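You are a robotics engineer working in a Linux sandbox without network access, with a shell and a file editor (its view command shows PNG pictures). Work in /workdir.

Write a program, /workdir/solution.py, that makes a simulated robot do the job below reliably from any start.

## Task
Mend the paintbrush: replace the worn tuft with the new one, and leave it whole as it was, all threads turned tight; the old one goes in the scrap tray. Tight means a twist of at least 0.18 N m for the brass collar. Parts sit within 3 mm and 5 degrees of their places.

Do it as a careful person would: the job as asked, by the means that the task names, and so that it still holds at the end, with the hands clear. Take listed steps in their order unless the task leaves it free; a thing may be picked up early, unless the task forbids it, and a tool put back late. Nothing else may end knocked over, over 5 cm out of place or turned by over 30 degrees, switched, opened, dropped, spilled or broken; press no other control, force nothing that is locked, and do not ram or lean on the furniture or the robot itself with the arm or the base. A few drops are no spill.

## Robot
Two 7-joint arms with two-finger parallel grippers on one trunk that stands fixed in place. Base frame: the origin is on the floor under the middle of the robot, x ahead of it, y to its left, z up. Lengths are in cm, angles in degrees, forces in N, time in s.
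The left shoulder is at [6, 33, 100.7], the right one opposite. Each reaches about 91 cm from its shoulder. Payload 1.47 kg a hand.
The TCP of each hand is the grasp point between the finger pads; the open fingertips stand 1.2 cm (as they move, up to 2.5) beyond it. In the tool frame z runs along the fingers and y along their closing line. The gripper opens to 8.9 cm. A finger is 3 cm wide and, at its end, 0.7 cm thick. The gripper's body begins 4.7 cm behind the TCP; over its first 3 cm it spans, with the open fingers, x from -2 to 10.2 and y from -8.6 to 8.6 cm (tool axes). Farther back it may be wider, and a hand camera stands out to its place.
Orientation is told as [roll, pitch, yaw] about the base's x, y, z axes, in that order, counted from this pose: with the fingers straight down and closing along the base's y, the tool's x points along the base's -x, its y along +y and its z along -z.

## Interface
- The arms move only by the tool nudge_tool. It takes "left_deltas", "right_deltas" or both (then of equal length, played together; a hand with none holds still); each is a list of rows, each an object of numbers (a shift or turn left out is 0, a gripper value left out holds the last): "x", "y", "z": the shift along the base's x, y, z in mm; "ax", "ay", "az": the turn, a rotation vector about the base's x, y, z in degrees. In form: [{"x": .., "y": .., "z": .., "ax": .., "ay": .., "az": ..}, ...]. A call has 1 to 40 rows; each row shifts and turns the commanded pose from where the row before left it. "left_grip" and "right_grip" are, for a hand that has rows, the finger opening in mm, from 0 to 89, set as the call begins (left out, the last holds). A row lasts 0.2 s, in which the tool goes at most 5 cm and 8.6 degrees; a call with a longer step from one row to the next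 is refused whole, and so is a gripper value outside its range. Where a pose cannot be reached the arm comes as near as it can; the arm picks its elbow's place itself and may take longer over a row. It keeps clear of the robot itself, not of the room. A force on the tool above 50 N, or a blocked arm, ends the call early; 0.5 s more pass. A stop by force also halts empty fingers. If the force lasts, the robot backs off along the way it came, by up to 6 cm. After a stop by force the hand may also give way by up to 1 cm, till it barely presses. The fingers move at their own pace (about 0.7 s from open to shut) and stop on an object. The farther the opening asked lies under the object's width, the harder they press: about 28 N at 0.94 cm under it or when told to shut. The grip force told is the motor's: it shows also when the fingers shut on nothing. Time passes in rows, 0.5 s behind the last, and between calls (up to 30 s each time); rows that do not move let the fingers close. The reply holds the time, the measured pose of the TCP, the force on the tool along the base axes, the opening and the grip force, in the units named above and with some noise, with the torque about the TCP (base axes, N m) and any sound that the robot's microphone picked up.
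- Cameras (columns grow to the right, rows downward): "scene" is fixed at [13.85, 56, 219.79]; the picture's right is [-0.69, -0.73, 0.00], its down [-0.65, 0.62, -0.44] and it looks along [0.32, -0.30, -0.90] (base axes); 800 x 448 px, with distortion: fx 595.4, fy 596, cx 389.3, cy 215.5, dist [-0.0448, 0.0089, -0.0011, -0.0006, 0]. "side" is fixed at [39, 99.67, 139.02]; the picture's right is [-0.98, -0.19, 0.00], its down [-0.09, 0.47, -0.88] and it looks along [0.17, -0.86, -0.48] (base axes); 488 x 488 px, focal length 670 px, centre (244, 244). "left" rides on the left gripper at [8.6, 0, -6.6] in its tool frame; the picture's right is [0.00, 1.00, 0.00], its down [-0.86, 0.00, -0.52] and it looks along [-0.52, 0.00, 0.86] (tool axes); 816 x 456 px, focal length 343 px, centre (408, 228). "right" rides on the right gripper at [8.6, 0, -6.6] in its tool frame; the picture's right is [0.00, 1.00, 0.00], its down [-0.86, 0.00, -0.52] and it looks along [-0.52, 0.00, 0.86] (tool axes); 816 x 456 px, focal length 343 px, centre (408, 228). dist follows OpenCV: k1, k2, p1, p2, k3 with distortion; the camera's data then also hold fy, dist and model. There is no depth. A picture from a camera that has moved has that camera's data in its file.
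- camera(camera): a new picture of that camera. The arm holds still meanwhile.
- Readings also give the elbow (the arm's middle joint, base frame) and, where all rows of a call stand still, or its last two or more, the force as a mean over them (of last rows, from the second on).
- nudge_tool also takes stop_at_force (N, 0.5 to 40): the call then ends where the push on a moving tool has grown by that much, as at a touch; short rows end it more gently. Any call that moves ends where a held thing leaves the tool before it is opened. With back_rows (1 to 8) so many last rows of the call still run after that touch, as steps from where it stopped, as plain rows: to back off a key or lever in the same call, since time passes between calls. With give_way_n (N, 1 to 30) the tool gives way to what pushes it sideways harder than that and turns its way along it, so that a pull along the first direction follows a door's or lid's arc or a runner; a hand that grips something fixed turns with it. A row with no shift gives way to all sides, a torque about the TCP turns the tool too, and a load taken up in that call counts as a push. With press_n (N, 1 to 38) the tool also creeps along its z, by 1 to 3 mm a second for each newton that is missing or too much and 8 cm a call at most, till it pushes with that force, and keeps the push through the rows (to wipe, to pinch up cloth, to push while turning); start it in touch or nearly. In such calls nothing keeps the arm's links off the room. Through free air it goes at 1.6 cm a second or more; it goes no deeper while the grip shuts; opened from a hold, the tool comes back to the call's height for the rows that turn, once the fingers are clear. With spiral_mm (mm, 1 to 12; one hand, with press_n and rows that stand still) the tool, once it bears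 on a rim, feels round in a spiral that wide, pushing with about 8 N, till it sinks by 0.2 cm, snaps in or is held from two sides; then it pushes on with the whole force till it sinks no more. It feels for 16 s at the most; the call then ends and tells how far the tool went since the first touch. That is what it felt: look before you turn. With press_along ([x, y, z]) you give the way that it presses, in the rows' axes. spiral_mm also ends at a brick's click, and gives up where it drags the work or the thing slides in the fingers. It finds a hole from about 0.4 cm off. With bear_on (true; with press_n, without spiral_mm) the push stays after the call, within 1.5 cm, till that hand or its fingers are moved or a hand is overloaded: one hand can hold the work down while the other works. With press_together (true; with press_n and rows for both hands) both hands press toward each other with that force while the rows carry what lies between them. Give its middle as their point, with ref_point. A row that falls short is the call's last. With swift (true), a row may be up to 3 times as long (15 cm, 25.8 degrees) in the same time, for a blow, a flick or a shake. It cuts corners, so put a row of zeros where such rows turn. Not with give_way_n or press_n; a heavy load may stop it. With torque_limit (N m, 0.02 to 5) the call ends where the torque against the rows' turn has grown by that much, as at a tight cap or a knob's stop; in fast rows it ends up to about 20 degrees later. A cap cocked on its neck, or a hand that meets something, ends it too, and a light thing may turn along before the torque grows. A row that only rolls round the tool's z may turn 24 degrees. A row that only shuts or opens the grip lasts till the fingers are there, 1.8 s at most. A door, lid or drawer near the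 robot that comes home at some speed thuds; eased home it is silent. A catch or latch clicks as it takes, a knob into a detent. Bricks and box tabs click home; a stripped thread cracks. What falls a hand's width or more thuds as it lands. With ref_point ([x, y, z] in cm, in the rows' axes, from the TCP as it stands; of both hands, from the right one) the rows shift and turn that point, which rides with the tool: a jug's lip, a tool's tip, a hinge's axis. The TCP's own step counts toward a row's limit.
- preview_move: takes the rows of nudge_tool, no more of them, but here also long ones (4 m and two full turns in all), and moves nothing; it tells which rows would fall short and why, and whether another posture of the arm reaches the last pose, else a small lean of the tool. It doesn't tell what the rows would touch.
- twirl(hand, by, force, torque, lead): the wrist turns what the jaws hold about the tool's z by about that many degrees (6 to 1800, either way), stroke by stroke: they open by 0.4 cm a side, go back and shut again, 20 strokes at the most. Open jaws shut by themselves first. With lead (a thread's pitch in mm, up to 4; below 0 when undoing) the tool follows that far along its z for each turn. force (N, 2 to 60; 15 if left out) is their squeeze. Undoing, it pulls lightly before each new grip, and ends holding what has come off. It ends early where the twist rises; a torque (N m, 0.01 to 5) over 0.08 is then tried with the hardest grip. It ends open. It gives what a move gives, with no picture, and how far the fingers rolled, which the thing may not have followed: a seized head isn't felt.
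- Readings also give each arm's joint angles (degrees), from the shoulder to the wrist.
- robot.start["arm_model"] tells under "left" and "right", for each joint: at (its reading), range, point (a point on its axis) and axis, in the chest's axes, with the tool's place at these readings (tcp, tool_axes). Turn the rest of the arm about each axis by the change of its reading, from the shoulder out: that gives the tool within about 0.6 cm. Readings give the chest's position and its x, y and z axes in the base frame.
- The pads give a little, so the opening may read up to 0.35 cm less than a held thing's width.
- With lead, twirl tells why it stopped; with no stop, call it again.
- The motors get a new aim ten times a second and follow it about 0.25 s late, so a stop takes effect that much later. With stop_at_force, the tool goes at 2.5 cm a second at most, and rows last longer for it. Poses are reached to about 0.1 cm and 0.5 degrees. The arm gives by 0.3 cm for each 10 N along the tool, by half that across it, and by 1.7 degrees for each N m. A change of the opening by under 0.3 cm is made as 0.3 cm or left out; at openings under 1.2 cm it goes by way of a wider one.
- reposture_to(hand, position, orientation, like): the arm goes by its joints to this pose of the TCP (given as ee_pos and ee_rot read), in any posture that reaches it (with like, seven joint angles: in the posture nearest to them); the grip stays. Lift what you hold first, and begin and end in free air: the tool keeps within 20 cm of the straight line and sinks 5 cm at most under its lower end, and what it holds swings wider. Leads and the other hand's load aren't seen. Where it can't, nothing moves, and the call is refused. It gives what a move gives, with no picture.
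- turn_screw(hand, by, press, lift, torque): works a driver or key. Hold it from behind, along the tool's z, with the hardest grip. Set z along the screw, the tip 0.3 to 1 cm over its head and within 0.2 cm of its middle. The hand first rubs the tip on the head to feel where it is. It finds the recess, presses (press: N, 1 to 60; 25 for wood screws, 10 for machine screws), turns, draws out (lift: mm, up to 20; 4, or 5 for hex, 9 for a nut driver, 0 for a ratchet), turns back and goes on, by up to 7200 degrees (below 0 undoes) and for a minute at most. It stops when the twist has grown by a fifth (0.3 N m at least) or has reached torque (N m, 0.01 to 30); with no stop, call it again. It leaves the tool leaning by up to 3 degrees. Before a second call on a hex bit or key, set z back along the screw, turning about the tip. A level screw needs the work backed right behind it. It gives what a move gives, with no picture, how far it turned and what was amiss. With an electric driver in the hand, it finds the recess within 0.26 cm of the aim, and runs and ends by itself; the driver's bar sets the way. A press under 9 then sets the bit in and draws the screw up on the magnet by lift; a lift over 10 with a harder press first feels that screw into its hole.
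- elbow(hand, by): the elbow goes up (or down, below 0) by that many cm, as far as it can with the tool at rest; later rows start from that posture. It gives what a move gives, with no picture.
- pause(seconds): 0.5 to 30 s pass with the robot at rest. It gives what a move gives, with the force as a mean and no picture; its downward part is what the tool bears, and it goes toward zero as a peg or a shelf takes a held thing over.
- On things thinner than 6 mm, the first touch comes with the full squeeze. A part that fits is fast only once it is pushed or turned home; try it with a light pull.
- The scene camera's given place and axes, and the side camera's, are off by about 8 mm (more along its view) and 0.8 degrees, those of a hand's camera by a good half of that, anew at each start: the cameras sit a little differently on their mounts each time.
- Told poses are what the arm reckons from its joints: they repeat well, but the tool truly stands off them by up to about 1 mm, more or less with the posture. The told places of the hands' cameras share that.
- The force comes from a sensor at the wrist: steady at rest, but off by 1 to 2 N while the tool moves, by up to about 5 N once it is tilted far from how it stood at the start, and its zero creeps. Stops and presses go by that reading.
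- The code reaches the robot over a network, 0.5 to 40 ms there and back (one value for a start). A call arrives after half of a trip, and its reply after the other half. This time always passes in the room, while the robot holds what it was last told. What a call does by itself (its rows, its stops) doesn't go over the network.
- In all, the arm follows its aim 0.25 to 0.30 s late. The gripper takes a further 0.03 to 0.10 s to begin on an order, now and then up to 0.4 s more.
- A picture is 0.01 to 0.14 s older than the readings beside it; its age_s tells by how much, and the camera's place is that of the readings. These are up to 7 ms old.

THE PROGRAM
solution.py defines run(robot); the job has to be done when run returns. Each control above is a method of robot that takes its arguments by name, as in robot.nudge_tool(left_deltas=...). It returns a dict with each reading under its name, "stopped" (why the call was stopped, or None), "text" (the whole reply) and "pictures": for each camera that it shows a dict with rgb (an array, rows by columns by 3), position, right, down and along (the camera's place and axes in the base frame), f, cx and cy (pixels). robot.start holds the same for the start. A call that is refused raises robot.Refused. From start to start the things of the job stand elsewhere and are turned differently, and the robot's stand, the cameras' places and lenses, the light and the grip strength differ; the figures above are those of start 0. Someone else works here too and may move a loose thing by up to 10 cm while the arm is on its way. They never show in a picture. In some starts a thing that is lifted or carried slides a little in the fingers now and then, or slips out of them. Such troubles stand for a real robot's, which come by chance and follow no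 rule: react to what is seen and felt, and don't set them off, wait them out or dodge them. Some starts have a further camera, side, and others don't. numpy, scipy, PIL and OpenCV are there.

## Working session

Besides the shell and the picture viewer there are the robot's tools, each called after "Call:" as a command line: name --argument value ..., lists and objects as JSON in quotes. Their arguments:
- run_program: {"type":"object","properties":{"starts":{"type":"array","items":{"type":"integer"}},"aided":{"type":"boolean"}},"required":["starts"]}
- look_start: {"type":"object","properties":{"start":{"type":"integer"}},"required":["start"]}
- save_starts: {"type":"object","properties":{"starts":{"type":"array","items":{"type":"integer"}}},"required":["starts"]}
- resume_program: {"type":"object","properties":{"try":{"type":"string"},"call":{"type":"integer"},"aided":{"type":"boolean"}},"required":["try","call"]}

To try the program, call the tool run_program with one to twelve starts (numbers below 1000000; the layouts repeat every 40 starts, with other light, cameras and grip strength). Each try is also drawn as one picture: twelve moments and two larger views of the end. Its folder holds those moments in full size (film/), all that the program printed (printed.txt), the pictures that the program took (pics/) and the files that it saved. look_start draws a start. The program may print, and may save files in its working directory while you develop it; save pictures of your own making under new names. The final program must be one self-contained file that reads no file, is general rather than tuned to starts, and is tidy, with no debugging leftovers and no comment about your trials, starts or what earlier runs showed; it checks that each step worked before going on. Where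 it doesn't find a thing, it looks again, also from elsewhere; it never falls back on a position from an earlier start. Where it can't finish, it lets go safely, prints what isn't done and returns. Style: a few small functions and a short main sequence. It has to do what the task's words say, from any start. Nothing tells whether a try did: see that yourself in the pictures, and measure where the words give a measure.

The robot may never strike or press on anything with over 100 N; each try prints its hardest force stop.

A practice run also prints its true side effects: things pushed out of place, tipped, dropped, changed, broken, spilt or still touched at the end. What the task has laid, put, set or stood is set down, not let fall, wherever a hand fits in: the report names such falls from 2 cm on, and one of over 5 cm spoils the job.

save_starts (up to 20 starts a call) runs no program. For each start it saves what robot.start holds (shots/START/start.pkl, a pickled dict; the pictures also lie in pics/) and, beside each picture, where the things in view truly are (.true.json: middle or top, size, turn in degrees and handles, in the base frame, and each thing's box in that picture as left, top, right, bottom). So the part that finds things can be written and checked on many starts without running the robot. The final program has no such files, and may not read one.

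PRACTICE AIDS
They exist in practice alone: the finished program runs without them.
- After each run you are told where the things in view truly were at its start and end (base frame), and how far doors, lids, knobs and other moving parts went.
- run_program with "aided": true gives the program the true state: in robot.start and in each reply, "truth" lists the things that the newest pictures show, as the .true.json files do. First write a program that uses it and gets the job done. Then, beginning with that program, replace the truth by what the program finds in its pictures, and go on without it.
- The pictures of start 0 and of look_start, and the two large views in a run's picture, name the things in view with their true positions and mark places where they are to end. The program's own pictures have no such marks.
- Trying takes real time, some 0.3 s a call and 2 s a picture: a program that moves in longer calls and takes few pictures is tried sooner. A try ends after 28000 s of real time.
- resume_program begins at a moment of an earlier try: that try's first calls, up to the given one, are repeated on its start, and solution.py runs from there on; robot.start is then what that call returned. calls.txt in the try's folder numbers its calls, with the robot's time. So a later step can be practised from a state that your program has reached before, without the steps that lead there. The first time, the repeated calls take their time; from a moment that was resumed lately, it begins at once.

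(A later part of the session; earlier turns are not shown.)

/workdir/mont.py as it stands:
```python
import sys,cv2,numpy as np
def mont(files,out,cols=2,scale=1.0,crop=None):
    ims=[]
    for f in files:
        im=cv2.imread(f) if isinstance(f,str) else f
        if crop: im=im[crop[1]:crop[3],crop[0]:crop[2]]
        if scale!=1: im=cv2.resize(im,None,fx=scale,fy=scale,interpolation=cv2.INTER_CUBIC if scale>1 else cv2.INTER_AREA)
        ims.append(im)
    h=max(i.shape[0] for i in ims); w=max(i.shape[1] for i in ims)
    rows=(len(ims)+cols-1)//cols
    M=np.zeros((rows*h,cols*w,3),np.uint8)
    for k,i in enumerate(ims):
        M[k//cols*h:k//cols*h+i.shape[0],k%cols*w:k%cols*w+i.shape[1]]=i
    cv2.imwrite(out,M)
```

```bash
cd /workdir; cat > pp.sh <<'E'
cut -c1-260 runs/$1_*/printed.txt | sed 's/stop stopped in/STOP/; s/(\(right\|left\) hand): the force on the tool changed.*//; s/paintbrush //; s/ stop None//'
E
bash pp.sh 010
```

```text
grip right t 293.7 pos [60.01, 1.01, 87.71] rot [0.2, 0.2, -14.4] F [-0.2, 0.0, 1.0] T [-0.14, -0.01, -0.02] gap 4.65 gf 28.0
turn right t 296.5 pos [60.02, 1.0, 87.7] rot [0.3, 0.1, -43.9] F [0.3, 0.8, 0.5] T [-0.13, 0.0, -0.01] gap 4.65 gf 27.7
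turn right t 299.7 pos [60.03, 1.01, 87.7] rot [0.4, 0.1, -74.2] F [0.5, 0.7, 0.3] T [-0.14, -0.05, 0.0] gap 4.65 gf 27.6
turn right t 302.0 pos [60.02, 1.01, 87.69] rot [0.5, 0.2, -104.1] F [1.2, -0.2, 0.5] T [-0.15, -0.15, 0.01] gap 4.65 gf 28.0
turn right t 304.4 pos [60.05, 0.98, 87.68] rot [0.4, 0.2, -134.2] F [1.4, -1.3, 0.5] T [-0.3, -0.21, 0.02] gap 4.65 gf 28.1
turn right t 306.8 pos [60.02, 0.97, 87.68] rot [0.4, 0.3, -164.0] F [2.0, -1.2, 0.3] T [-0.22, -0.13, 0.03] gap 4.65 gf 27.9
turn right t 309.1 pos [59.99, 0.97, 87.68] rot [0.3, 0.1, 165.8] F [0.9, -0.1, 0.3] T [-0.24, -0.05, 0.01] gap 4.65 gf 27.8
       [('new tuft', [59.9, 1.1, 88.2], -113.0, 1, [84.5, 91.9]), ('clamp ring', [60.0, 1.1, 86.2], -32.0, 1, [85.7, 86.6]), ('brass collar', [59.9, 1.1, 85.9], 106.0, 1, [84.7, 87.1]), ('handle', [60.0, 1.1, 80.0], -91.0, 1, [74.6, 85.3])]
grip right t 315.0 pos [60.03, 0.99, 87.64] rot [-0.1, -0.1, -13.7] F [-0.3, 0.7, 0.4] T [-0.16, -0.07, -0.01] gap 4.65 gf 27.9
turn right t 317.4 pos [60.02, 0.95, 87.63] rot [0.1, -0.1, -43.6] F [0.0, 1.0, 0.3] T [-0.14, -0.01, -0.01] gap 4.65 gf 28.1
turn right t 321.0 pos [60.04, 0.97, 87.63] rot [0.2, -0.2, -74.0] F [0.0, 0.8, 0.6] T [-0.11, -0.04, 0.01] gap 4.65 gf 28.5
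turn right t 323.3 pos [60.05, 0.94, 87.69] rot [0.2, 0.1, -103.5] F [1.8, 0.8, 0.4] T [-0.11, -0.27, 0.01] gap 4.65 gf 27.9
turn right t 325.0 pos [60.04, 0.99, 87.64] rot [0.3, 0.0, -125.6] F [0.2, 0.2, 0.6] T [-0.1, 0.03, 0.0] gap 4.65 gf 28.3 STOP row 6 (right hand): the torque grew by the amount asked; the commanded pose is now the measured one
       [('new tuft', [59.9, 1.1, 88.2], -110.0, 0, [84.5, 91.9]), ('clamp ring', [60.0, 1.1, 86.2], -30.0, 0, [85.7, 86.6]), ('brass collar', [60.0, 1.1, 85.9], -5.0, 0, [84.7, 87.0]), ('handle', [60.0, 1.0, 80.0], -89.0, 0, [74.6, 85.3])]
fine right t 326.6 pos [60.06, 0.97, 87.64] rot [0.3, 0.1, -128.3] F [0.3, 0.8, 0.2] T [-0.14, 0.02, 0.0] gap 4.65 gf 27.5
fine right t 328.2 pos [60.07, 0.95, 87.66] rot [0.2, 0.1, -131.1] F [0.0, 0.5, 0.2] T [-0.13, -0.01, 0.2] gap 4.65 gf 27.9
fine right t 329.8 pos [60.07, 0.95, 87.66] rot [0.2, 0.1, -134.0] F [-0.2, 0.6, 0.2] T [-0.13, -0.05, 0.26] gap 4.65 gf 28.2
fine right t 332.1 pos [60.11, 1.0, 87.67] rot [0.1, 0.2, -137.2] F [0.8, 1.0, 0.3] T [-0.05, 0.0, 0.23] gap 4.65 gf 28.0
fine right t 333.7 pos [60.08, 0.97, 87.66] rot [0.2, -0.3, -140.1] F [-0.4, 0.6, 2.8] T [-0.15, 0.01, 0.19] gap 4.59 gf 27.8
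       [('brass collar', [60.0, 1.0, 85.9], -15.0, 0, [84.7, 87.0]), ('handle', [60.0, 1.0, 80.0], -92.0, 0, [74.6, 85.3])]
fine right t 335.3 pos [60.08, 0.96, 87.64] rot [0.1, 0.1, -143.4] F [0.2, 0.6, 0.8] T [-0.1, 0.01, 0.14] gap 4.59 gf 27.9
fine right t 336.9 pos [60.07, 0.95, 87.64] rot [0.1, 0.1, -146.4] F [-0.2, 0.6, 0.3] T [-0.1, -0.02, -0.01] gap 4.56 gf 28.4
fine right t 338.5 pos [60.08, 0.96, 87.65] rot [0.1, 0.1, -149.5] F [0.2, 0.5, 0.5] T [-0.07, 0.03, 0.01] gap 4.48 gf 26.5
fine right t 340.0 pos [60.09, 0.96, 87.65] rot [0.1, 0.1, -151.7] F [0.3, 0.4, 0.4] T [-0.08, -0.01, 0.34] gap 4.48 gf 27.0
fine right t 341.6 pos [60.09, 0.96, 87.65] rot [0.1, 0.1, -154.7] F [0.0, 0.3, 0.6] T [-0.07, -0.06, 0.46] gap 4.48 gf 26.5
       [('brass collar', [60.0, 1.0, 85.8], -20.0, 0, [84.7, 87.0]), ('handle', [60.0, 1.0, 79.9], -93.0, 0, [74.6, 85.3])]
fine right t 343.2 pos [60.1, 0.96, 87.65] rot [0.1, 0.1, -157.6] F [0.1, 0.1, 0.5] T [-0.08, -0.04, 0.55] gap 4.48 gf 26.8
fine right t 344.8 pos [60.11, 0.96, 87.65] rot [0.1, 0.1, -160.3] F [0.3, 0.4, 0.3] T [-0.1, -0.02, 0.65] gap 4.48 gf 26.7
fine right t 346.4 pos [60.08, 0.95, 87.65] rot [0.1, 0.2, -163.6] F [0.5, 0.5, 0.3] T [-0.11, -0.02, 0.53] gap 4.51 gf 28.1
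fine right t 347.9 pos [60.08, 0.95, 87.64] rot [0.1, 0.2, -166.7] F [0.3, 0.5, 0.5] T [-0.1, -0.01, 0.5] gap 4.56 gf 27.5
fine right t 349.5 pos [60.08, 0.95, 87.64] rot [0.1, 0.2, -169.8] F [-0.1, 0.2, 0.4] T [-0.09, -0.03, 0.42] gap 4.59 gf 27.7
       [('brass collar', [60.0, 1.0, 85.8], -26.0, 0, [84.7, 87.0]), ('handle', [60.0, 1.0, 79.9], -93.0, 0, [74.6, 85.3])]
fine right t 351.1 pos [60.08, 0.95, 87.63] rot [0.1, 0.2, -172.7] F [0.1, 0.2, 0.3] T [-0.11, -0.02, 0.37] gap 4.65 gf 28.2
fine right t 352.7 pos [60.08, 0.95, 87.63] rot [0.1, 0.2, -176.0] F [0.0, 0.4, 0.5] T [-0.14, -0.02, 0.3] gap 4.65 gf 28.2
fine right t 354.3 pos [60.07, 0.93, 87.62] rot [0.1, 0.2, -179.3] F [-0.2, 0.6, 0.1] T [-0.09, -0.03, 0.24] gap 4.65 gf 27.9
fine right t 355.8 pos [60.07, 0.93, 87.62] rot [0.1, 0.2, 177.9] F [-0.1, 0.7, 0.3] T [-0.1, 0.0, 0.22] gap 4.59 gf 27.6
fine right t 357.4 pos [60.06, 0.93, 87.63] rot [0.0, 0.1, 174.7] F [-0.4, 0.6, 0.5] T [-0.09, -0.06, 0.14] gap 4.56 gf 28.1
       [('brass collar', [60.0, 1.0, 85.8], -26.0, 0, [84.7, 87.0]), ('handle', [60.0, 1.0, 79.9], -92.0, 0, [74.6, 85.3])]
fine right t 359.0 pos [60.05, 0.93, 87.63] rot [0.0, 0.1, 171.6] F [0.1, 0.6, 0.7] T [-0.07, 0.0, 0.0] gap 4.51 gf 27.6
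fine right t 360.6 pos [60.02, 0.94, 87.63] rot [0.0, 0.1, 169.0] F [-0.5, 0.5, 0.3] T [-0.1, 0.0, 0.33] gap 4.48 gf 26.7
fine right t 362.2 pos [60.02, 0.94, 87.63] rot [0.1, 0.1, 166.6] F [-0.1, 0.6, 0.4] T [-0.15, -0.04, 0.63] gap 4.51 gf 27.2
fine right t 363.7 pos [60.02, 0.95, 87.62] rot [0.1, 0.1, 163.6] F [0.3, 0.5, 0.4] T [-0.11, 0.0, 0.56] gap 4.56 gf 27.8
fine right t 365.3 pos [60.0, 0.96, 87.62] rot [0.1, 0.1, 160.3] F [0.0, 0.4, 0.5] T [-0.09, -0.01, 0.45] gap 4.59 gf 27.9
       [('brass collar', [60.0, 1.0, 85.8], -27.0, 0, [84.7, 87.0]), ('handle', [60.0, 1.0, 79.9], -93.0, 0, [74.6, 85.3])]
fine right t 366.9 pos [60.03, 0.95, 87.62] rot [0.0, 0.1, 157.0] F [-0.6, 0.5, 0.5] T [-0.08, -0.02, 0.4] gap 4.65 gf 28.0
fine right t 368.5 pos [60.06, 0.94, 87.62] rot [0.0, 0.0, 154.0] F [-0.3, 0.2, 0.4] T [-0.05, 0.02, 0.3] gap 4.65 gf 27.4
fine right t 370.1 pos [60.05, 0.94, 87.62] rot [0.0, 0.0, 151.1] F [0.0, 0.4, 0.4] T [-0.09, -0.02, 0.27] gap 4.65 gf 27.8
fine right t 371.6 pos [60.03, 0.95, 87.62] rot [0.0, 0.0, 148.0] F [0.1, 0.9, 0.6] T [-0.13, 0.0, 0.2] gap 4.59 gf 28.0
fine right t 373.2 pos [60.02, 0.97, 87.62] rot [0.0, 0.0, 145.0] F [0.3, 0.6, 0.4] T [-0.06, 0.02, 0.16] gap 4.59 gf 28.0
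       [('brass collar', [60.0, 1.0, 85.8], -27.0, 0, [84.7, 87.0]), ('handle', [60.0, 1.0, 79.9], -92.0, 0, [74.6, 85.3])]
```

```bash
cd /workdir; cat > ortho.py <<'E'
import pickle,numpy as np,cv2,json,glob
from mont import mont
def proj(p,P):
    d=P-np.array(p['position']); z=d@np.array(p['along'])
    return np.stack([p['cx']+p['f']*(d@np.array(p['right']))/z,p['cy']+p['f']*(d@np.array(p['down']))/z],-1)
def ortho(p,z=74,res=0.2):
    xs=np.arange(95,30,-res); ys=np.arange(50,-55,-res)
    X,Y=np.meshgrid(xs,ys,indexing='ij')
    uv=proj(p,np.stack([X,Y,np.full_like(X,z)],-1)).astype(np.float32)
    return cv2.remap(p['rgb'],uv[...,0],uv[...,1],cv2.INTER_LINEAR)
if __name__=='__main__':
    ims=[]
    for s in (0,9,15,16,22,25,31,37,38):
        d=pickle.load(open(f'shots/{s}/start.pkl','rb'))
        im=ortho(d['pictures']['right' if s not in (0,9,37) else 'left'])[...,::-1].copy()
        for x in range(40,95,10): cv2.line(im,(0,int((95-x)*5)),(12,int((95-x)*5)),(0,255,0)); cv2.putText(im,str(x),(14,int((95-x)*5)+4),0,.4,(0,255,0))
        for y in range(-50,50,10): cv2.line(im,(int((50-y)*5),325),(int((50-y)*5),313),(0,255,0)); cv2.putText(im,str(y),(int((50-y)*5)-8,310),0,.4,(0,255,0))
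        cv2.putText(im,str(s),(250,20),0,.7,(0,0,255),2)
        ims.append(im)
    mont(ims,'v/a.png',3)
E
python3 ortho.py
```

```text
(no output)
```

View /workdir/v/a.png

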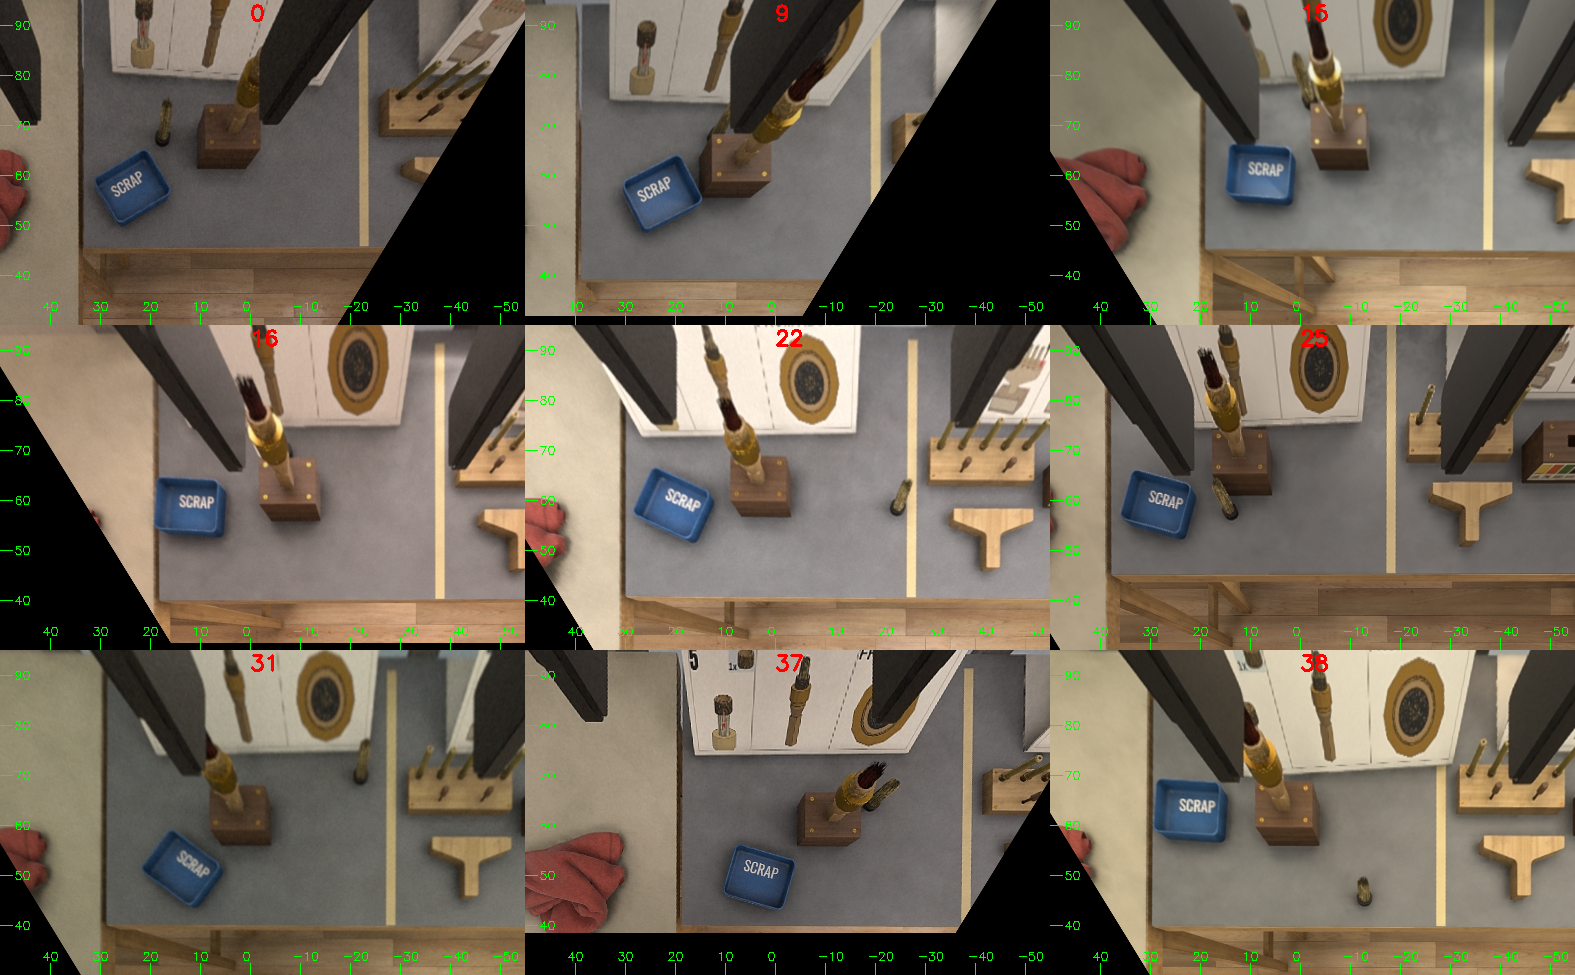

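```bash
cd /workdir; df -h . | tail -1; cat > aided.py <<'E'
import json
from collections import namedtuple
import numpy as np
from scipy.spatial.transform import Rotation

TABLE = 74.0
Part = namedtuple("Part", "name width height radius seat tips")
BRIDLE = Part("twine bridle", 3.2, 1.8, 1.6, 13.0, 0.35)
COLLAR = Part("brass collar", 4.55, 2.3, 2.3, 10.7, 0.65)
RING = Part("clamp ring", 3.6, 0.9, 1.8, 11.7, 0.15)
WORN = Part("worn tuft", 2.05, 7.4, 1.5, 10.5, 3.6)
NEW = Part("new tuft", 2.05, 7.4, 1.5, 10.5, 3.6)
LOG = []
TRUTH = {}

def attitude(yaw, tilt=0.0):
    return Rotation.from_euler("yz", [180 + tilt, yaw], degrees=True)

def tip_reach(gap):
    return np.sqrt(5.5 ** 2 - (gap / 2 - 0.9) ** 2) - 3.0

class Lost(Exception): pass

class Hand:
    def __init__(self, robot, side):
        self.robot, self.side = robot, side
        self.sign = 1 if side == "left" else -1
        self.shoulder = np.array([6, 33 * self.sign, 100.7])
        self.reply = robot.start
        self.yaw, self.tilt = 0.0, 0.0
    def read(self, key): return np.array(self.reply[f"{self.side}_{key}"], float)
    @property
    def pos(self): return self.read("ee_pos")
    @property
    def gap(self): return float(self.read("finger_gap"))
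    @property
    def rot(self): return Rotation.from_euler("xyz", self.read("ee_rot"), degrees=True) * attitude(0)
    def show(self, tag):
        d, k = self.reply, self.side
        print(tag, k[0], 't', d['time_s'], d[k+'_ee_pos'], d[k+'_ee_rot'], 'F', d[k+'_contact_force'], 'Tz', d[k+'_ft_torque'][2], 'gap', d[k+'_finger_gap'], d[k+'_gripper_force'], 'J', [round(j) for j in d[k+'_joint angles']], (d['stopped'] or '')[:90])
    def play(self, rows, gap=None, **options):
        if gap is not None: options[f"{self.side}_grip"] = float(gap * 10)
        keys = "x", "y", "z", "ax", "ay", "az"
        rows = [dict(zip(keys, map(float, row))) for row in rows]
        for k in range(0, len(rows), 40):
            self.reply = self.robot.nudge_tool(**{f"{self.side}_deltas": rows[k:k + 40]}, **options)
            odd=[l for l in self.reply['text'].split('\n') if not l.startswith(('left','right','chest','time_s')) and 'as much as was asked' not in l and 'torque grew' not in l]
            if odd: print('   TEXT', self.reply['time_s'], odd)
            if self.reply["stopped"]: break
        return self.reply["stopped"]
    def move(self, pos, yaw=None, tilt=None, step=3.0, **options):
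        yaw = self.yaw if yaw is None else yaw
        tilt = self.tilt if tilt is None else tilt
        shift = np.asarray(pos) - self.pos
        n = int(max(np.linalg.norm(shift) / step, np.hypot(yaw - self.yaw, tilt - self.tilt) / 7.5)) + 1
        rots = [self.rot] + [attitude(*a) for a in np.linspace((self.yaw, self.tilt), (yaw, tilt), n + 1)[1:]]
        rows = [[*shift * 10 / n, *(b * a.inv()).as_rotvec(degrees=True)] for a, b in zip(rots, rots[1:])]
        self.yaw, self.tilt = yaw, tilt
        return self.play(rows, **options)
    def settle(self, pos, **kw):
        self.move(pos, **kw)
        for _ in range(2):
            if np.linalg.norm(self.pos - pos) > 0.05: self.move(pos)
        if np.linalg.norm(self.pos - pos) > 0.15: self.show('SHORT %s' % np.round(pos,2))
    def grip(self, gap): return self.play([[0] * 6], gap)
    def spin(self, angle, rise=0.0, pace=20, **options):
        n = int(np.ceil(abs(angle) / pace))
        stopped = self.play([[0, 0, rise * 10 / n, 0, 0, angle / n]] * n, **options)
        seen = self.read("ee_rot")[2]
        lo = min(self.yaw, self.yaw + angle) - 20
        self.yaw = (seen - lo) % 360 + lo
        return stopped
    def look(self, tag):
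        r = self.robot.camera(camera=self.side)
        T = {t['name']: t for t in r['truth'] if 'centre' in t}
        TRUTH.update(T)
        LOG.append(dict(tag=tag, side=self.side, pos=self.pos.tolist(), rot=self.read('ee_rot').tolist(), gap=self.gap, truth=T, cam=np.array(r['pictures'][self.side]['position']).tolist()))
        return T
    def reaches(self, pos, yaw, tilt):
        along = attitude(yaw, tilt).apply([0, 0, 1])
        flange = np.asarray(pos) - 24.7 * along - self.shoulder
        axial = flange @ along
        radial = np.linalg.norm(flange - axial * along)
        return np.hypot(axial, radial - 7.6) < 63.3
    def yaws(self, pos):
        d = np.asarray(pos)[:2] - self.shoulder[:2]
        return np.degrees(np.arctan2(d[1], d[0])) + self.sign * np.arange(25, 336, 10)
    def rest(self):
        self.move([*self.pos[:2], max(self.pos[2], 99)], tilt=0) if False else None
        self.move([33, 42 * self.sign, 108], 50 * self.sign, 0, step=4.5)

def hand_points(gap):
    y = gap / 2
    pts = [(x, s * (y + dy), z) for s in (1, -1) for x in (-1.3, 1.3) for dy, z in ((0, tip_reach(gap)), (0.8, tip_reach(gap)), (1.5, 0), (0, 0), (3.2, -1.5), (4.2, -3), (4.2, -4.7))]
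    pts += [(x, y, z) for x in (-3.8, 0, 3.8) for y in (-5.5, -2.7, 0, 2.7, 5.5) for z in (-7, -12)]
    pts += [(x, y, z) for x in (5.5, 8, 10.4) for y in (-2.4, 0, 2.4) for z in (-4.7, -9)]
    return np.array(pts)

def clearance(points, obstacles):
    o = np.array(obstacles)
    side = np.linalg.norm(points[:, None, :2] - o[:, :2], axis=-1) - o[:, 2]
    over = points[:, None, 2] - TABLE - o[:, 3]
    return np.maximum(side, over).min()

def where(part):
    t = TRUTH[part.name]
    return np.array([*t['centre'][:2], t['foot_top_z'][0]])

def obstacles(skip, brush, mounted):
    obs = [(brush[0] + dx, brush[1] + dy, 2.6, 5.2) for dx in (-2, 2) for dy in (-3, 0, 3)]
    if not mounted: obs.append((*brush, 2.3, 18))
    for p in (BRIDLE, COLLAR, RING, WORN, NEW):
        if p is not skip and p.name in TRUTH and where(p)[2] < 76: obs.append((*where(p)[:2], p.radius, p.height + .4))
    for y in np.arange(-25, 26, 3):
        for h in range(0, 27, 3): obs.append((brush[0] + 12 + 2 + h * .53, brush[1] + y, 2, h+1))
    return obs

def tcp_for(part, foot, yaw, tilt):
    return foot + [0, 0, part.tips + 1.0] - (tip_reach(part.width) - 1.0) * attitude(yaw, tilt).apply([0, 0, 1])

def best_yaw(hand, part, foot, tilt, brush, top):
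    obs = obstacles(part, brush, foot[2] > 80)
    best = None
    for k, yaw in enumerate(hand.yaws(foot)):
        tcp = tcp_for(part, foot, yaw, tilt)
        if not (hand.reaches(tcp, yaw, tilt) and hand.reaches(tcp + [0, 0, top - foot[2]], yaw, tilt)): continue
        c = clearance(tcp + attitude(yaw, tilt).apply(hand_points(part.width + 2)), obs)
        score = min(c, 2.0) - 0.03 * k
        if best is None or score > best[0]: best = (score, yaw, c)
    return best

def inhand(hand, part, T, tag):
    if part.name in T:
        t = T[part.name]
        print('   in hand', tag, part.name, np.round(hand.rot.inv().apply(np.array(t['centre']) - hand.pos), 2), 'tilt', t['tilt'], 'gap', hand.gap)
    else: print('   in hand', tag, 'not seen')

def transfer(hands, main, part, goal, brush, lifted=False, only_pick=False):
    top = TABLE + (18.6 if part.height < 3 else 13.5)
    if not lifted:
        foot = where(part)
        plans = []
        for hand in hands:
            for tilt in (0, -12, 12, -24, 24):
                a, b = best_yaw(hand, part, foot, tilt, brush, top), best_yaw(hand, part, goal, tilt, brush, top)
                if a and b: plans.append((min(a[0], b[0]) - abs(tilt) * .04 - .5 * (hand is not main), hand, tilt, a, b))
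        _, hand, tilt, a, b = max(plans, key=lambda p: p[0])
        print('==', part.name, hand.side, 'tilt', tilt, np.round(a, 1), np.round(b, 1), 'from', foot, 'to', goal)
        if hand is not main: main.rest()
        yaw = a[1]
        tcp = tcp_for(part, foot, yaw, tilt)
        hand.move([*tcp[:2], 95.3], yaw, tilt, gap=part.width + 2); hand.look('high ' + part.name)
        for _ in range(3):
            if np.linalg.norm(where(part) - foot) > .3:
                print('MOVED', part.name, foot, where(part), hand.reply['time_s']); 
                if np.linalg.norm(where(part) - foot) > 1: return False
            foot = where(part); tcp = tcp_for(part, foot, yaw, tilt)
            if foot[2] > 80: break
            hand.settle(tcp + [0, 0, part.height - part.tips + 1.2]); hand.look('hover ' + part.name)
            if np.linalg.norm(where(part) - foot) <= .3: break
        s = hand.move(tcp, stop_at_force=6)
        if s: hand.show('BUMP')
        hand.settle(tcp); hand.look('around ' + part.name)
        hand.grip(part.width - 1); hand.show('grip')
        if abs(hand.gap - part.width) > .3: print('MISSED'); hand.grip(part.width + 2); hand.move([*hand.pos[:2], 95.3]); hand.look('missed'); return False
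        inhand(hand, part, hand.look('gripped ' + part.name), 'gripped')
    else:
        hand, tilt = main, 0
        foot = where(part); b = best_yaw(hand, part, goal, 0, brush, top)
    def check(tag):
        T = hand.look(tag + ' ' + part.name); inhand(hand, part, T, tag)
        if hand.gap < part.width - .4:
            hand.show('LOST'); hand.play([[0]*6]*8); T = hand.look('lost'); hand.robot.camera(camera='scene')
            r=hand.robot.camera(camera='scene'); TRUTH.update({t['name']: t for t in r['truth'] if 'centre' in t})
            print('   LOST', TRUTH[part.name]); hand.grip(part.width + 2); hand.move([*hand.pos[:2], 95.3]); hand.look('lost')
            return True
    s = hand.move(hand.pos + [0, 0, top - foot[2]], step=1.5)
    if check('lifted'): return False
    yaw = b[1]; tcp = tcp_for(part, goal, yaw, tilt)
    hand.move([*tcp[:2], hand.pos[2]], yaw, tilt, step=2.5)
    if check('carried'): return False
    if goal[2] > 80:
        t = TRUTH[part.name]; off = np.array(t['centre'][:2]) - hand.pos[:2]
        tcp[:2] = goal[:2] - off if np.linalg.norm(goal[:2] - off - tcp[:2]) > .15 else tcp[:2]
        hand.settle([*tcp[:2], hand.pos[2]])
    else:
        hand.move(tcp + [0, 0, 1.5], step=2.5)
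        if check('low'): return False
    s = hand.move(tcp - [0, 0, .6], stop_at_force=3, step=.4); hand.show('down %.2f' % (hand.pos[2] - tcp[2]))
    if check('down'): return False
    hand.grip(part.width + 1.6)
    hand.move([*hand.pos[:2], 95.3]); hand.look('placed ' + part.name)
    print('   placed', TRUTH[part.name]['centre'], TRUTH[part.name]['tilt'])
    if hand is not main: hand.rest()
    return True

def do(hands, main, part, goal, brush, **kw):
    for _ in range(4):
        if TRUTH[part.name]['tilt'] > 20: raise Lost(str(TRUTH[part.name]))
        if transfer(hands, main, part, goal, brush, **kw): return
        kw = {}
    raise Lost(part.name)

def parking(hand, brush):
    best = None
    tray = np.array(TRUTH['scrap tray']['centre'][:2])
    others = [where(p)[:2] for p in (BRIDLE, COLLAR, RING, NEW) if p.name in TRUTH and where(p)[2] < 76]
    for dx in np.arange(-16, 5.):
        for dy in np.arange(-20, 21.):
            p = brush + [dx, dy]
            if not hand.reaches([*p, 95.5], 0, 0): continue
            c = min([np.linalg.norm(p - tray) - 7, np.hypot(max(abs(dx) - 4, 0), max(abs(dy) - 5, 0)), dx + 21.5] + [np.linalg.norm(p - o) - 2.3 for o in others])
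            s = min(c, 6.5) - .05 * np.hypot(dx, dy)
            if best is None or s > best[0]: best = s, p
    return np.array([*best[1], TABLE])

def run(robot):
    try: job(robot)
    except Lost as e: print('GAVE UP', e)
    finally: json.dump(LOG, open('log.json', 'w'))

def job(robot):
    LOG.clear(); TRUTH.clear()
    TRUTH.update({t['name']: t for t in robot.start['truth'] if 'centre' in t})
    hands = Hand(robot, 'left'), Hand(robot, 'right')
    brush = np.array(TRUTH['paintbrush handle']['centre'][:2])
    main, other = hands if brush[1] > 0 else hands[::-1]
    for h in (other, main):
        h.rest()
    for h in (other, main):
        s = h.sign
        h.move([46, brush[1] + 16 * s, 108], 15 * s, 15, gap=8.9); h.look('survey')
        h.move([56, brush[1] + 14 * s, 104], 40 * s, 25); h.look('survey')
        for yaw, back in ((0, 4), (50, 2), (100, 2)):
            yaw = s * yaw
            p = np.array([*brush, 96]) + attitude(yaw).apply([back, 0, 0])
            if h is other: p[1] += 6 * s; p[0] -= 3
            h.move(p, yaw, 0); h.look('calib'); h.show('calib')
        if h is other: h.rest()
    seat = lambda p: np.array([*brush, TABLE + p.seat])
    do(hands, main, BRIDLE, parking(main, brush), brush)
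    y0 = 15 + 30 * round(main.yaws(brush)[0] / 30 - .5 + .5 * main.sign)
    lo, hi = sorted((y0, y0 + 180 * main.sign))
    tcp = tcp_for(COLLAR, seat(COLLAR), 0, 0)
    main.move([*brush, 95.3], y0, 0, gap=6.2); main.look('high brass collar')
    main.move(tcp, stop_at_force=6); main.look('around brass collar')
    for k in range(9):
        main.spin(lo - main.yaw); main.settle(tcp, yaw=lo)
        main.grip(3.5)
        main.spin(180, .075, pace=15); tcp = tcp + [0, 0, .075 * (k < 6)]
        if k in (0, 3): main.show('undo')
        if k >= 5:
            main.play([[0]*6]*3); f0 = main.read('contact_force')[2]
            main.play([[0, 0, 2, 0, 0, 0]] * 5 + [[0] * 6] * 3); f1 = main.read('contact_force')[2]
            T = main.look('test brass collar'); on = T['paintbrush handle']['centre'][2] > 80.3
            print('   stroke', k, 'weight', round(f0 - f1, 1), f0, f1, 'on', on)
            if not on: break
            main.play([[0, 0, -2, 0, 0, 0]] * 5)
        main.grip(5.8)
    do(hands, main, COLLAR, parking(main, brush), brush, lifted=True)
    main.look('x')
    main.move([*brush, 95.3], main.yaws(brush)[0], 0); main.look('x')
    do(hands, main, RING, parking(main, brush), brush)
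    tray = np.array([*TRUTH['scrap tray']['centre'][:2], TABLE + .4])
    do(hands, main, WORN, tray, brush)
    do(hands, main, NEW, seat(NEW), brush)
    do(hands, main, RING, seat(RING), brush)
    do(hands, main, COLLAR, seat(COLLAR) + [0, 0, .48], brush)
    tcp = tcp_for(COLLAR, seat(COLLAR), 0, 0) + [0, 0, .48]
    main.move([*brush, 95.3], y0, 0, gap=5.8)
    main.move(tcp, stop_at_force=6)
    for k in range(10):
        main.spin(hi - main.yaw); main.settle(tcp, yaw=hi)
        main.grip(3.5)
        s = main.spin(-180, -.075, pace=15 if k < 5 else 6, torque_limit=.25); tcp = tcp - [0, 0, .075 * (k < 6)]
        main.show('do %d' % k)
        if s:
            for j in range(12):
                main.play([[0,0,0,0,0,-2]] + [[0]*6]*3); print('     ', main.read('ft_torque')[2], main.gap)
                if main.read('ft_torque')[2] > .3: break
            main.grip(5.8); break
        main.grip(5.8)
    main.look('tight'); print(TRUTH['brass collar'])
    main.move([*brush, 95.3]); main.spin(y0 - main.yaw)
    do(hands, main, BRIDLE, seat(BRIDLE), brush)
    main.rest()
    print('DONE', {n: TRUTH[n]['centre'] for n in TRUTH if n.split()[0] in 'twine brass clamp worn new paintbrush scrap'})
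E
cp aided.py solution.py
```

```text
/dev/vda        252G  1.7G   80G   3% /
```

Call:
run_program --starts '[0,15]' --aided true

```text
start 0: the program crashed; ended at 57 s after 47 calls; force stops 0; side effects: none; picture: runs/011_start0/film.png
truly, at the start (base frame, cm): new tuft middle [66.9, 18.0, 77.7], turned -177.0 degrees; twine bridle middle [65.0, 6.0, 87.9], turned -90.0 degrees; brass collar middle [65.0, 6.0, 85.8], turned -90.0 degrees; worn tuft middle [65.0, 6.0, 88.2], turned -90.0 degrees; scrap tray top [56.0, 24.0, 74.4], turned -59.0 degrees; scrap tray middle [56.0, 24.0, 75.3], turned -59.0 degrees; paintbrush handle middle [65.0, 6.0, 79.9], turned -90.0 degrees
truly, at the end (base frame, cm): new tuft middle [66.9, 18.0, 77.7], turned -177.0 degrees; clamp ring middle [65.0, 6.0, 86.1], turned -90.0 degrees; twine bridle middle [53.9, 6.0, 74.9], turned -95.0 degrees; brass collar middle [65.0, 6.0, 85.8], turned -90.0 degrees; worn tuft middle [65.0, 6.0, 88.2], turned -90.0 degrees; scrap tray top [56.0, 24.0, 74.4], turned -59.0 degrees; paintbrush handle middle [65.0, 6.0, 79.9], turned -90.0 degrees; paintbrush leaflet middle [88.5, 6.4, 87.3], turned -94.0 degrees; scrap tray middle [56.0, 24.0, 75.3], turned -59.0 degrees; short cane middle [73.7, -27.8, 77.8], turned -90.0 degrees; locking peg middle [69.1, -31.9, 76.5], turned -90.0 degrees; short cane middle [73.7, -31.9, 77.8], turned -90.0 degrees; brush stock middle [56.1, -38.0, 75.1], turned -90.0 degrees; short cane middle [73.7, -36.0, 77.8], turned -90.0 degrees
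calib r t 12.5 [58.01, -0.04, 96.13] [0.2, 0.0, 0.3] F [0.6, -0.1, 0.3] Tz -0.01 gap 8.87 0.0 J [36, 29, -6, 78, 3, 72, -150] 
calib r t 14.5 [60.63, 1.47, 95.95] [0.0, 0.1, -50.3] F [0.0, 0.0, 0.3] Tz 0.0 gap 8.87 0.1 J [42, 38, -15, 66, 10, 77, -102] 
calib r t 16.5 [62.42, 1.92, 96.04] [0.1, 0.0, -100.1] F [-0.2, 0.2, 0.2] Tz -0.01 gap 8.87 0.1 J [43, 44, -21, 57, 15, 82, -54] 
calib l t 27.6 [61.08, 6.02, 95.92] [-0.3, 0.2, 0.1] F [-0.2, 0.4, 0.2] Tz 0.0 gap 8.87 0.0 J [52, 34, -37, 78, 20, 75, -166] 
calib l t 29.9 [63.73, 4.44, 96.02] [0.2, -0.1, 49.7] F [-0.2, 0.2, 0.3] Tz 0.0 gap 8.87 0.0 J [51, 43, -42, 65, 28, 81, -118] 
calib l t 32.1 [65.37, 4.01, 95.92] [0.0, -0.1, 100.0] F [-0.2, 0.0, 0.0] Tz 0.02 gap 8.87 0.1 J [50, 50, -48, 57, 35, 86, -69] 
== twine bridle left tilt 0 [2.  0.4 7.1] [ 2.  -4.4  4.6] from [65.  6. 87.] to [54.  6. 74.]
grip l t 42.0 [65.02, 5.98, 89.88] [-0.3, -0.1, 0.4] F [-0.1, 0.6, 2.4] Tz 0.01 gap 3.19 25.2 J [47, 44, -34, 72, 25, 71, -168] 
   in hand gripped twine bridle [0.02 0.03 1.98] tilt 0 gap 3.19
   in hand lifted twine bridle [0.06 0.02 1.97] tilt 1 gap 3.19
   in hand carried twine bridle [0.1  0.02 1.97] tilt 1 gap 3.19
   in hand low twine bridle [0.05 0.03 1.99] tilt 1 gap 3.19
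down 0.10 l t 48.7 [54.0, 5.98, 76.91] [-0.1, 0.3, -4.6] F [-0.5, 0.8, 1.0] Tz -0.01 gap 3.19 25.1 J [52, 34, -25, 108, 21, 42, -170] stopped in row 6 (left hand): the force on the tool changed by as much as was asked; the c
   in hand down twine bridle [0.09 0.02 2.01] tilt 0 gap 3.19
   placed [53.9, 6.0, 74.9] 0
Traceback (most recent call last):
  File "solution.py", line 218, in run
    try: job(robot)
         ~~~^^^^^^^
  File "solution.py", line 248, in job
    main.spin(lo - main.yaw); main.settle(tcp, yaw=lo)
    ~~~~~~~~~^^^^^^^^^^^^^^^
  File "solution.py", line 68, in spin
    stopped = self.play([[0, 0, rise * 10 / n, 0, 0, angle / n]] * n, **options)
                                ~~~~~~~~~~^~~
ZeroDivisionError: float division by zero

start 15: the program crashed; ended at 250 s after 223 calls; force stops 0; side effects: none; picture: runs/011_start15/film.png
truly, at the start (base frame, cm): new tuft middle [74.4, -2.3, 77.7], turned 0.0 degrees; twine bridle middle [65.0, -9.0, 87.9], turned -90.0 degrees; brass collar middle [65.0, -9.0, 85.8], turned -90.0 degrees; worn tuft middle [65.0, -9.0, 88.2], turned -90.0 degrees; scrap tray top [58.8, 6.7, 74.4], turned -94.0 degrees; scrap tray middle [58.8, 6.7, 75.3], turned -94.0 degrees; madder red t-shirt middle [53.2, 40.4, 76.6], its own corners (two of the hem, then the upper outer ends) [[55.0, 39.6, 74.1], [51.6, 45.5, 74.1], [49.4, 49.1, 74.5], [59.8, 33.1, 74.1]], the middle of its top edge [53.2, 51.9, 74.1], 24% lying open; paintbrush handle middle [65.0, -9.0, 79.9], turned -90.0 degrees
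truly, at the end (base frame, cm): new tuft middle [65.0, -9.0, 88.2], turned 18.0 degrees; clamp ring middle [65.0, -9.0, 86.1], turned -90.0 degrees; twine bridle middle [54.0, -9.0, 74.9], turned -86.0 degrees; brass collar middle [65.0, -9.0, 86.3], turned 102.0 degrees; worn tuft middle [58.8, 6.7, 78.1], turned -74.0 degrees; scrap tray top [58.8, 6.7, 74.4], turned -94.0 degrees; paintbrush handle middle [65.0, -9.0, 79.9], turned -90.0 degrees; scrap tray middle [58.8, 6.7, 75.3], turned -94.0 degrees; paintbrush leaflet middle [88.2, -7.4, 87.3], turned -87.0 degrees; short cane middle [73.7, -42.8, 77.8], turned -90.0 degrees; madder red t-shirt middle [53.2, 40.4, 76.6], its own corners (two of the hem, then the upper outer ends) [[55.0, 39.6, 74.1], [51.6, 45.5, 74.1], [49.4, 49.1, 74.5], [59.8, 33.1, 74.1]], the middle of its top edge [53.2, 51.9, 74.1], 24% lying open; locking peg middle [69.1, -46.9, 76.5], turned -90.0 degrees; short cane middle [73.7, -46.9, 77.8], turned -90.0 degrees; short cane middle [73.7, -51.0, 77.8], turned -90.0 degrees
05
down 0.02 r t 197.4 [64.42, -8.98, 90.49] [0.4, -23.9, -2.7] F [-0.3, -0.9, -0.3] Tz 0.06 gap 2.05 24.2 J [54, 25, -32, 108, 4, 30, -154] stopped in row 10 (right hand): the force on the tool changed by as much as was asked; the
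   in hand down new tuft [ 0.4  -0.01  2.33] tilt 0 gap 2.05
   placed [65.0, -9.0, 88.2] 0
== clamp ring right tilt 0 [ 1.9 -8.   1.9] [ 2.  -2.9  6.9] from [ 55.1 -18.   74. ] to [65.  -9.  85.7]
grip r t 209.4 [55.07, -18.06, 76.58] [-0.4, -0.2, -8.0] F [0.1, 0.2, 0.0] Tz -0.01 gap 3.61 24.7 J [43, 29, -26, 118, 20, 37, -169] 
   in hand gripped clamp ring [-0.03 -0.02  2.08] tilt 0 gap 3.61
   in hand lifted clamp ring [-0.14  0.06  2.17] tilt 1 gap 3.61
   in hand carried clamp ring [-0.01  0.06  2.16] tilt 1 gap 3.61
down 0.00 r t 221.2 [65.01, -8.99, 88.28] [-0.4, 0.0, -2.9] F [0.1, 0.2, 0.4] Tz 0.0 gap 3.61 24.3 J [39, 40, -23, 78, 16, 66, -164] stopped in row 19 (right hand): the force on the tool changed by as much as was asked; the
   in hand down clamp ring [-0.09  0.01  2.08] tilt 0 gap 3.61
   placed [65.1, -9.0, 86.1] 0
== brass collar right tilt 0 [  1.9 -53.4   2.1] [ 2.  -2.9  7. ] from [ 65.  -20.9  74. ] to [65.   -9.   85.18]
grip r t 232.5 [64.99, -20.92, 77.0] [0.1, -0.5, -53.5] F [0.1, 0.0, -0.4] Tz 0.0 gap 4.48 26.3 J [36, 44, -29, 94, 26, 49, -131] 
   in hand gripped brass collar [0.03 0.02 1.8 ] tilt 0 gap 4.48
   in hand lifted brass collar [0.07 0.05 1.84] tilt 1 gap 4.48
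   in hand carried brass collar [0.03 0.   1.86] tilt 1 gap 4.48
down 1.30 r t 243.9 [65.08, -8.97, 89.46] [-0.1, -0.3, -2.6] F [-0.1, 0.3, -1.4] Tz 0.0 gap 4.48 26.8 J [38, 38, -22, 77, 15, 67, -163] stopped in row 18 (right hand): the force on the tool changed by as much as was asked; the
   in hand down brass collar [0.09 0.07 1.86] tilt 0 gap 4.48
   placed [65.0, -9.0, 86.3] 0
Traceback (most recent call last):
  File "solution.py", line 218, in run
    try: job(robot)
         ~~~^^^^^^^
  File "solution.py", line 273, in job
    main.spin(hi - main.yaw); main.settle(tcp, yaw=hi)
    ~~~~~~~~~^^^^^^^^^^^^^^^
  File "solution.py", line 68, in spin
    stopped = self.play([[0, 0, rise * 10 / n, 0, 0, angle / n]] * n, **options)
                                ~~~~~~~~~~^~~
ZeroDivisionError: float division by zero
```

```bash
cd /workdir; sed -i 's/n = int(np.ceil(abs(angle) \/ pace))/n = max(1, int(np.ceil(abs(angle) \/ pace)))/' aided.py; sed -i "s/print('DONE', .*/print('DONE')/" aided.py; cp aided.py solution.py; ls runs/011_start15; grep -n "==\|stroke\|TEXT\|BUMP\|SHORT" runs/011_start15/printed.txt | cut -c1-200
```

```text
calls.txt
film
film.png
log.json
pics
printed.txt
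solution.py
7:== twine bridle right tilt 0 [ 2.  -2.9  7.1] [2.  1.6 4.6] from [65. -9. 87.] to [54. -9. 74.]
18:   stroke 5 weight 2.4 -0.1 -2.5 on True
19:   stroke 6 weight 0.8 -0.6 -1.4 on False
26:== clamp ring right tilt 0 [ 2.  -2.8  6.9] [ 1.9 -8.   1.9] from [64.9 -9.  85.7] to [ 55. -18.  74.]
35:== worn tuft right tilt 0 [ 2.  -2.9  7.4] [ 2.  11.9  4.5] from [65.  -9.  84.5] to [58.8  6.7 74.4]
44:== new tuft right tilt -24 [  1.6 -20.8   1.6] [ 2.  -2.9  8.6] from [74.4 -2.3 74. ] to [65.  -9.  84.5]
52:== clamp ring right tilt 0 [ 1.9 -8.   1.9] [ 2.  -2.9  6.9] from [ 55.1 -18.   74. ] to [65.  -9.  85.7]
60:== brass collar right tilt 0 [  1.9 -53.4   2.1] [ 2.  -2.9  7. ] from [ 65.  -20.9  74. ] to [65.   -9.   85.18]
```

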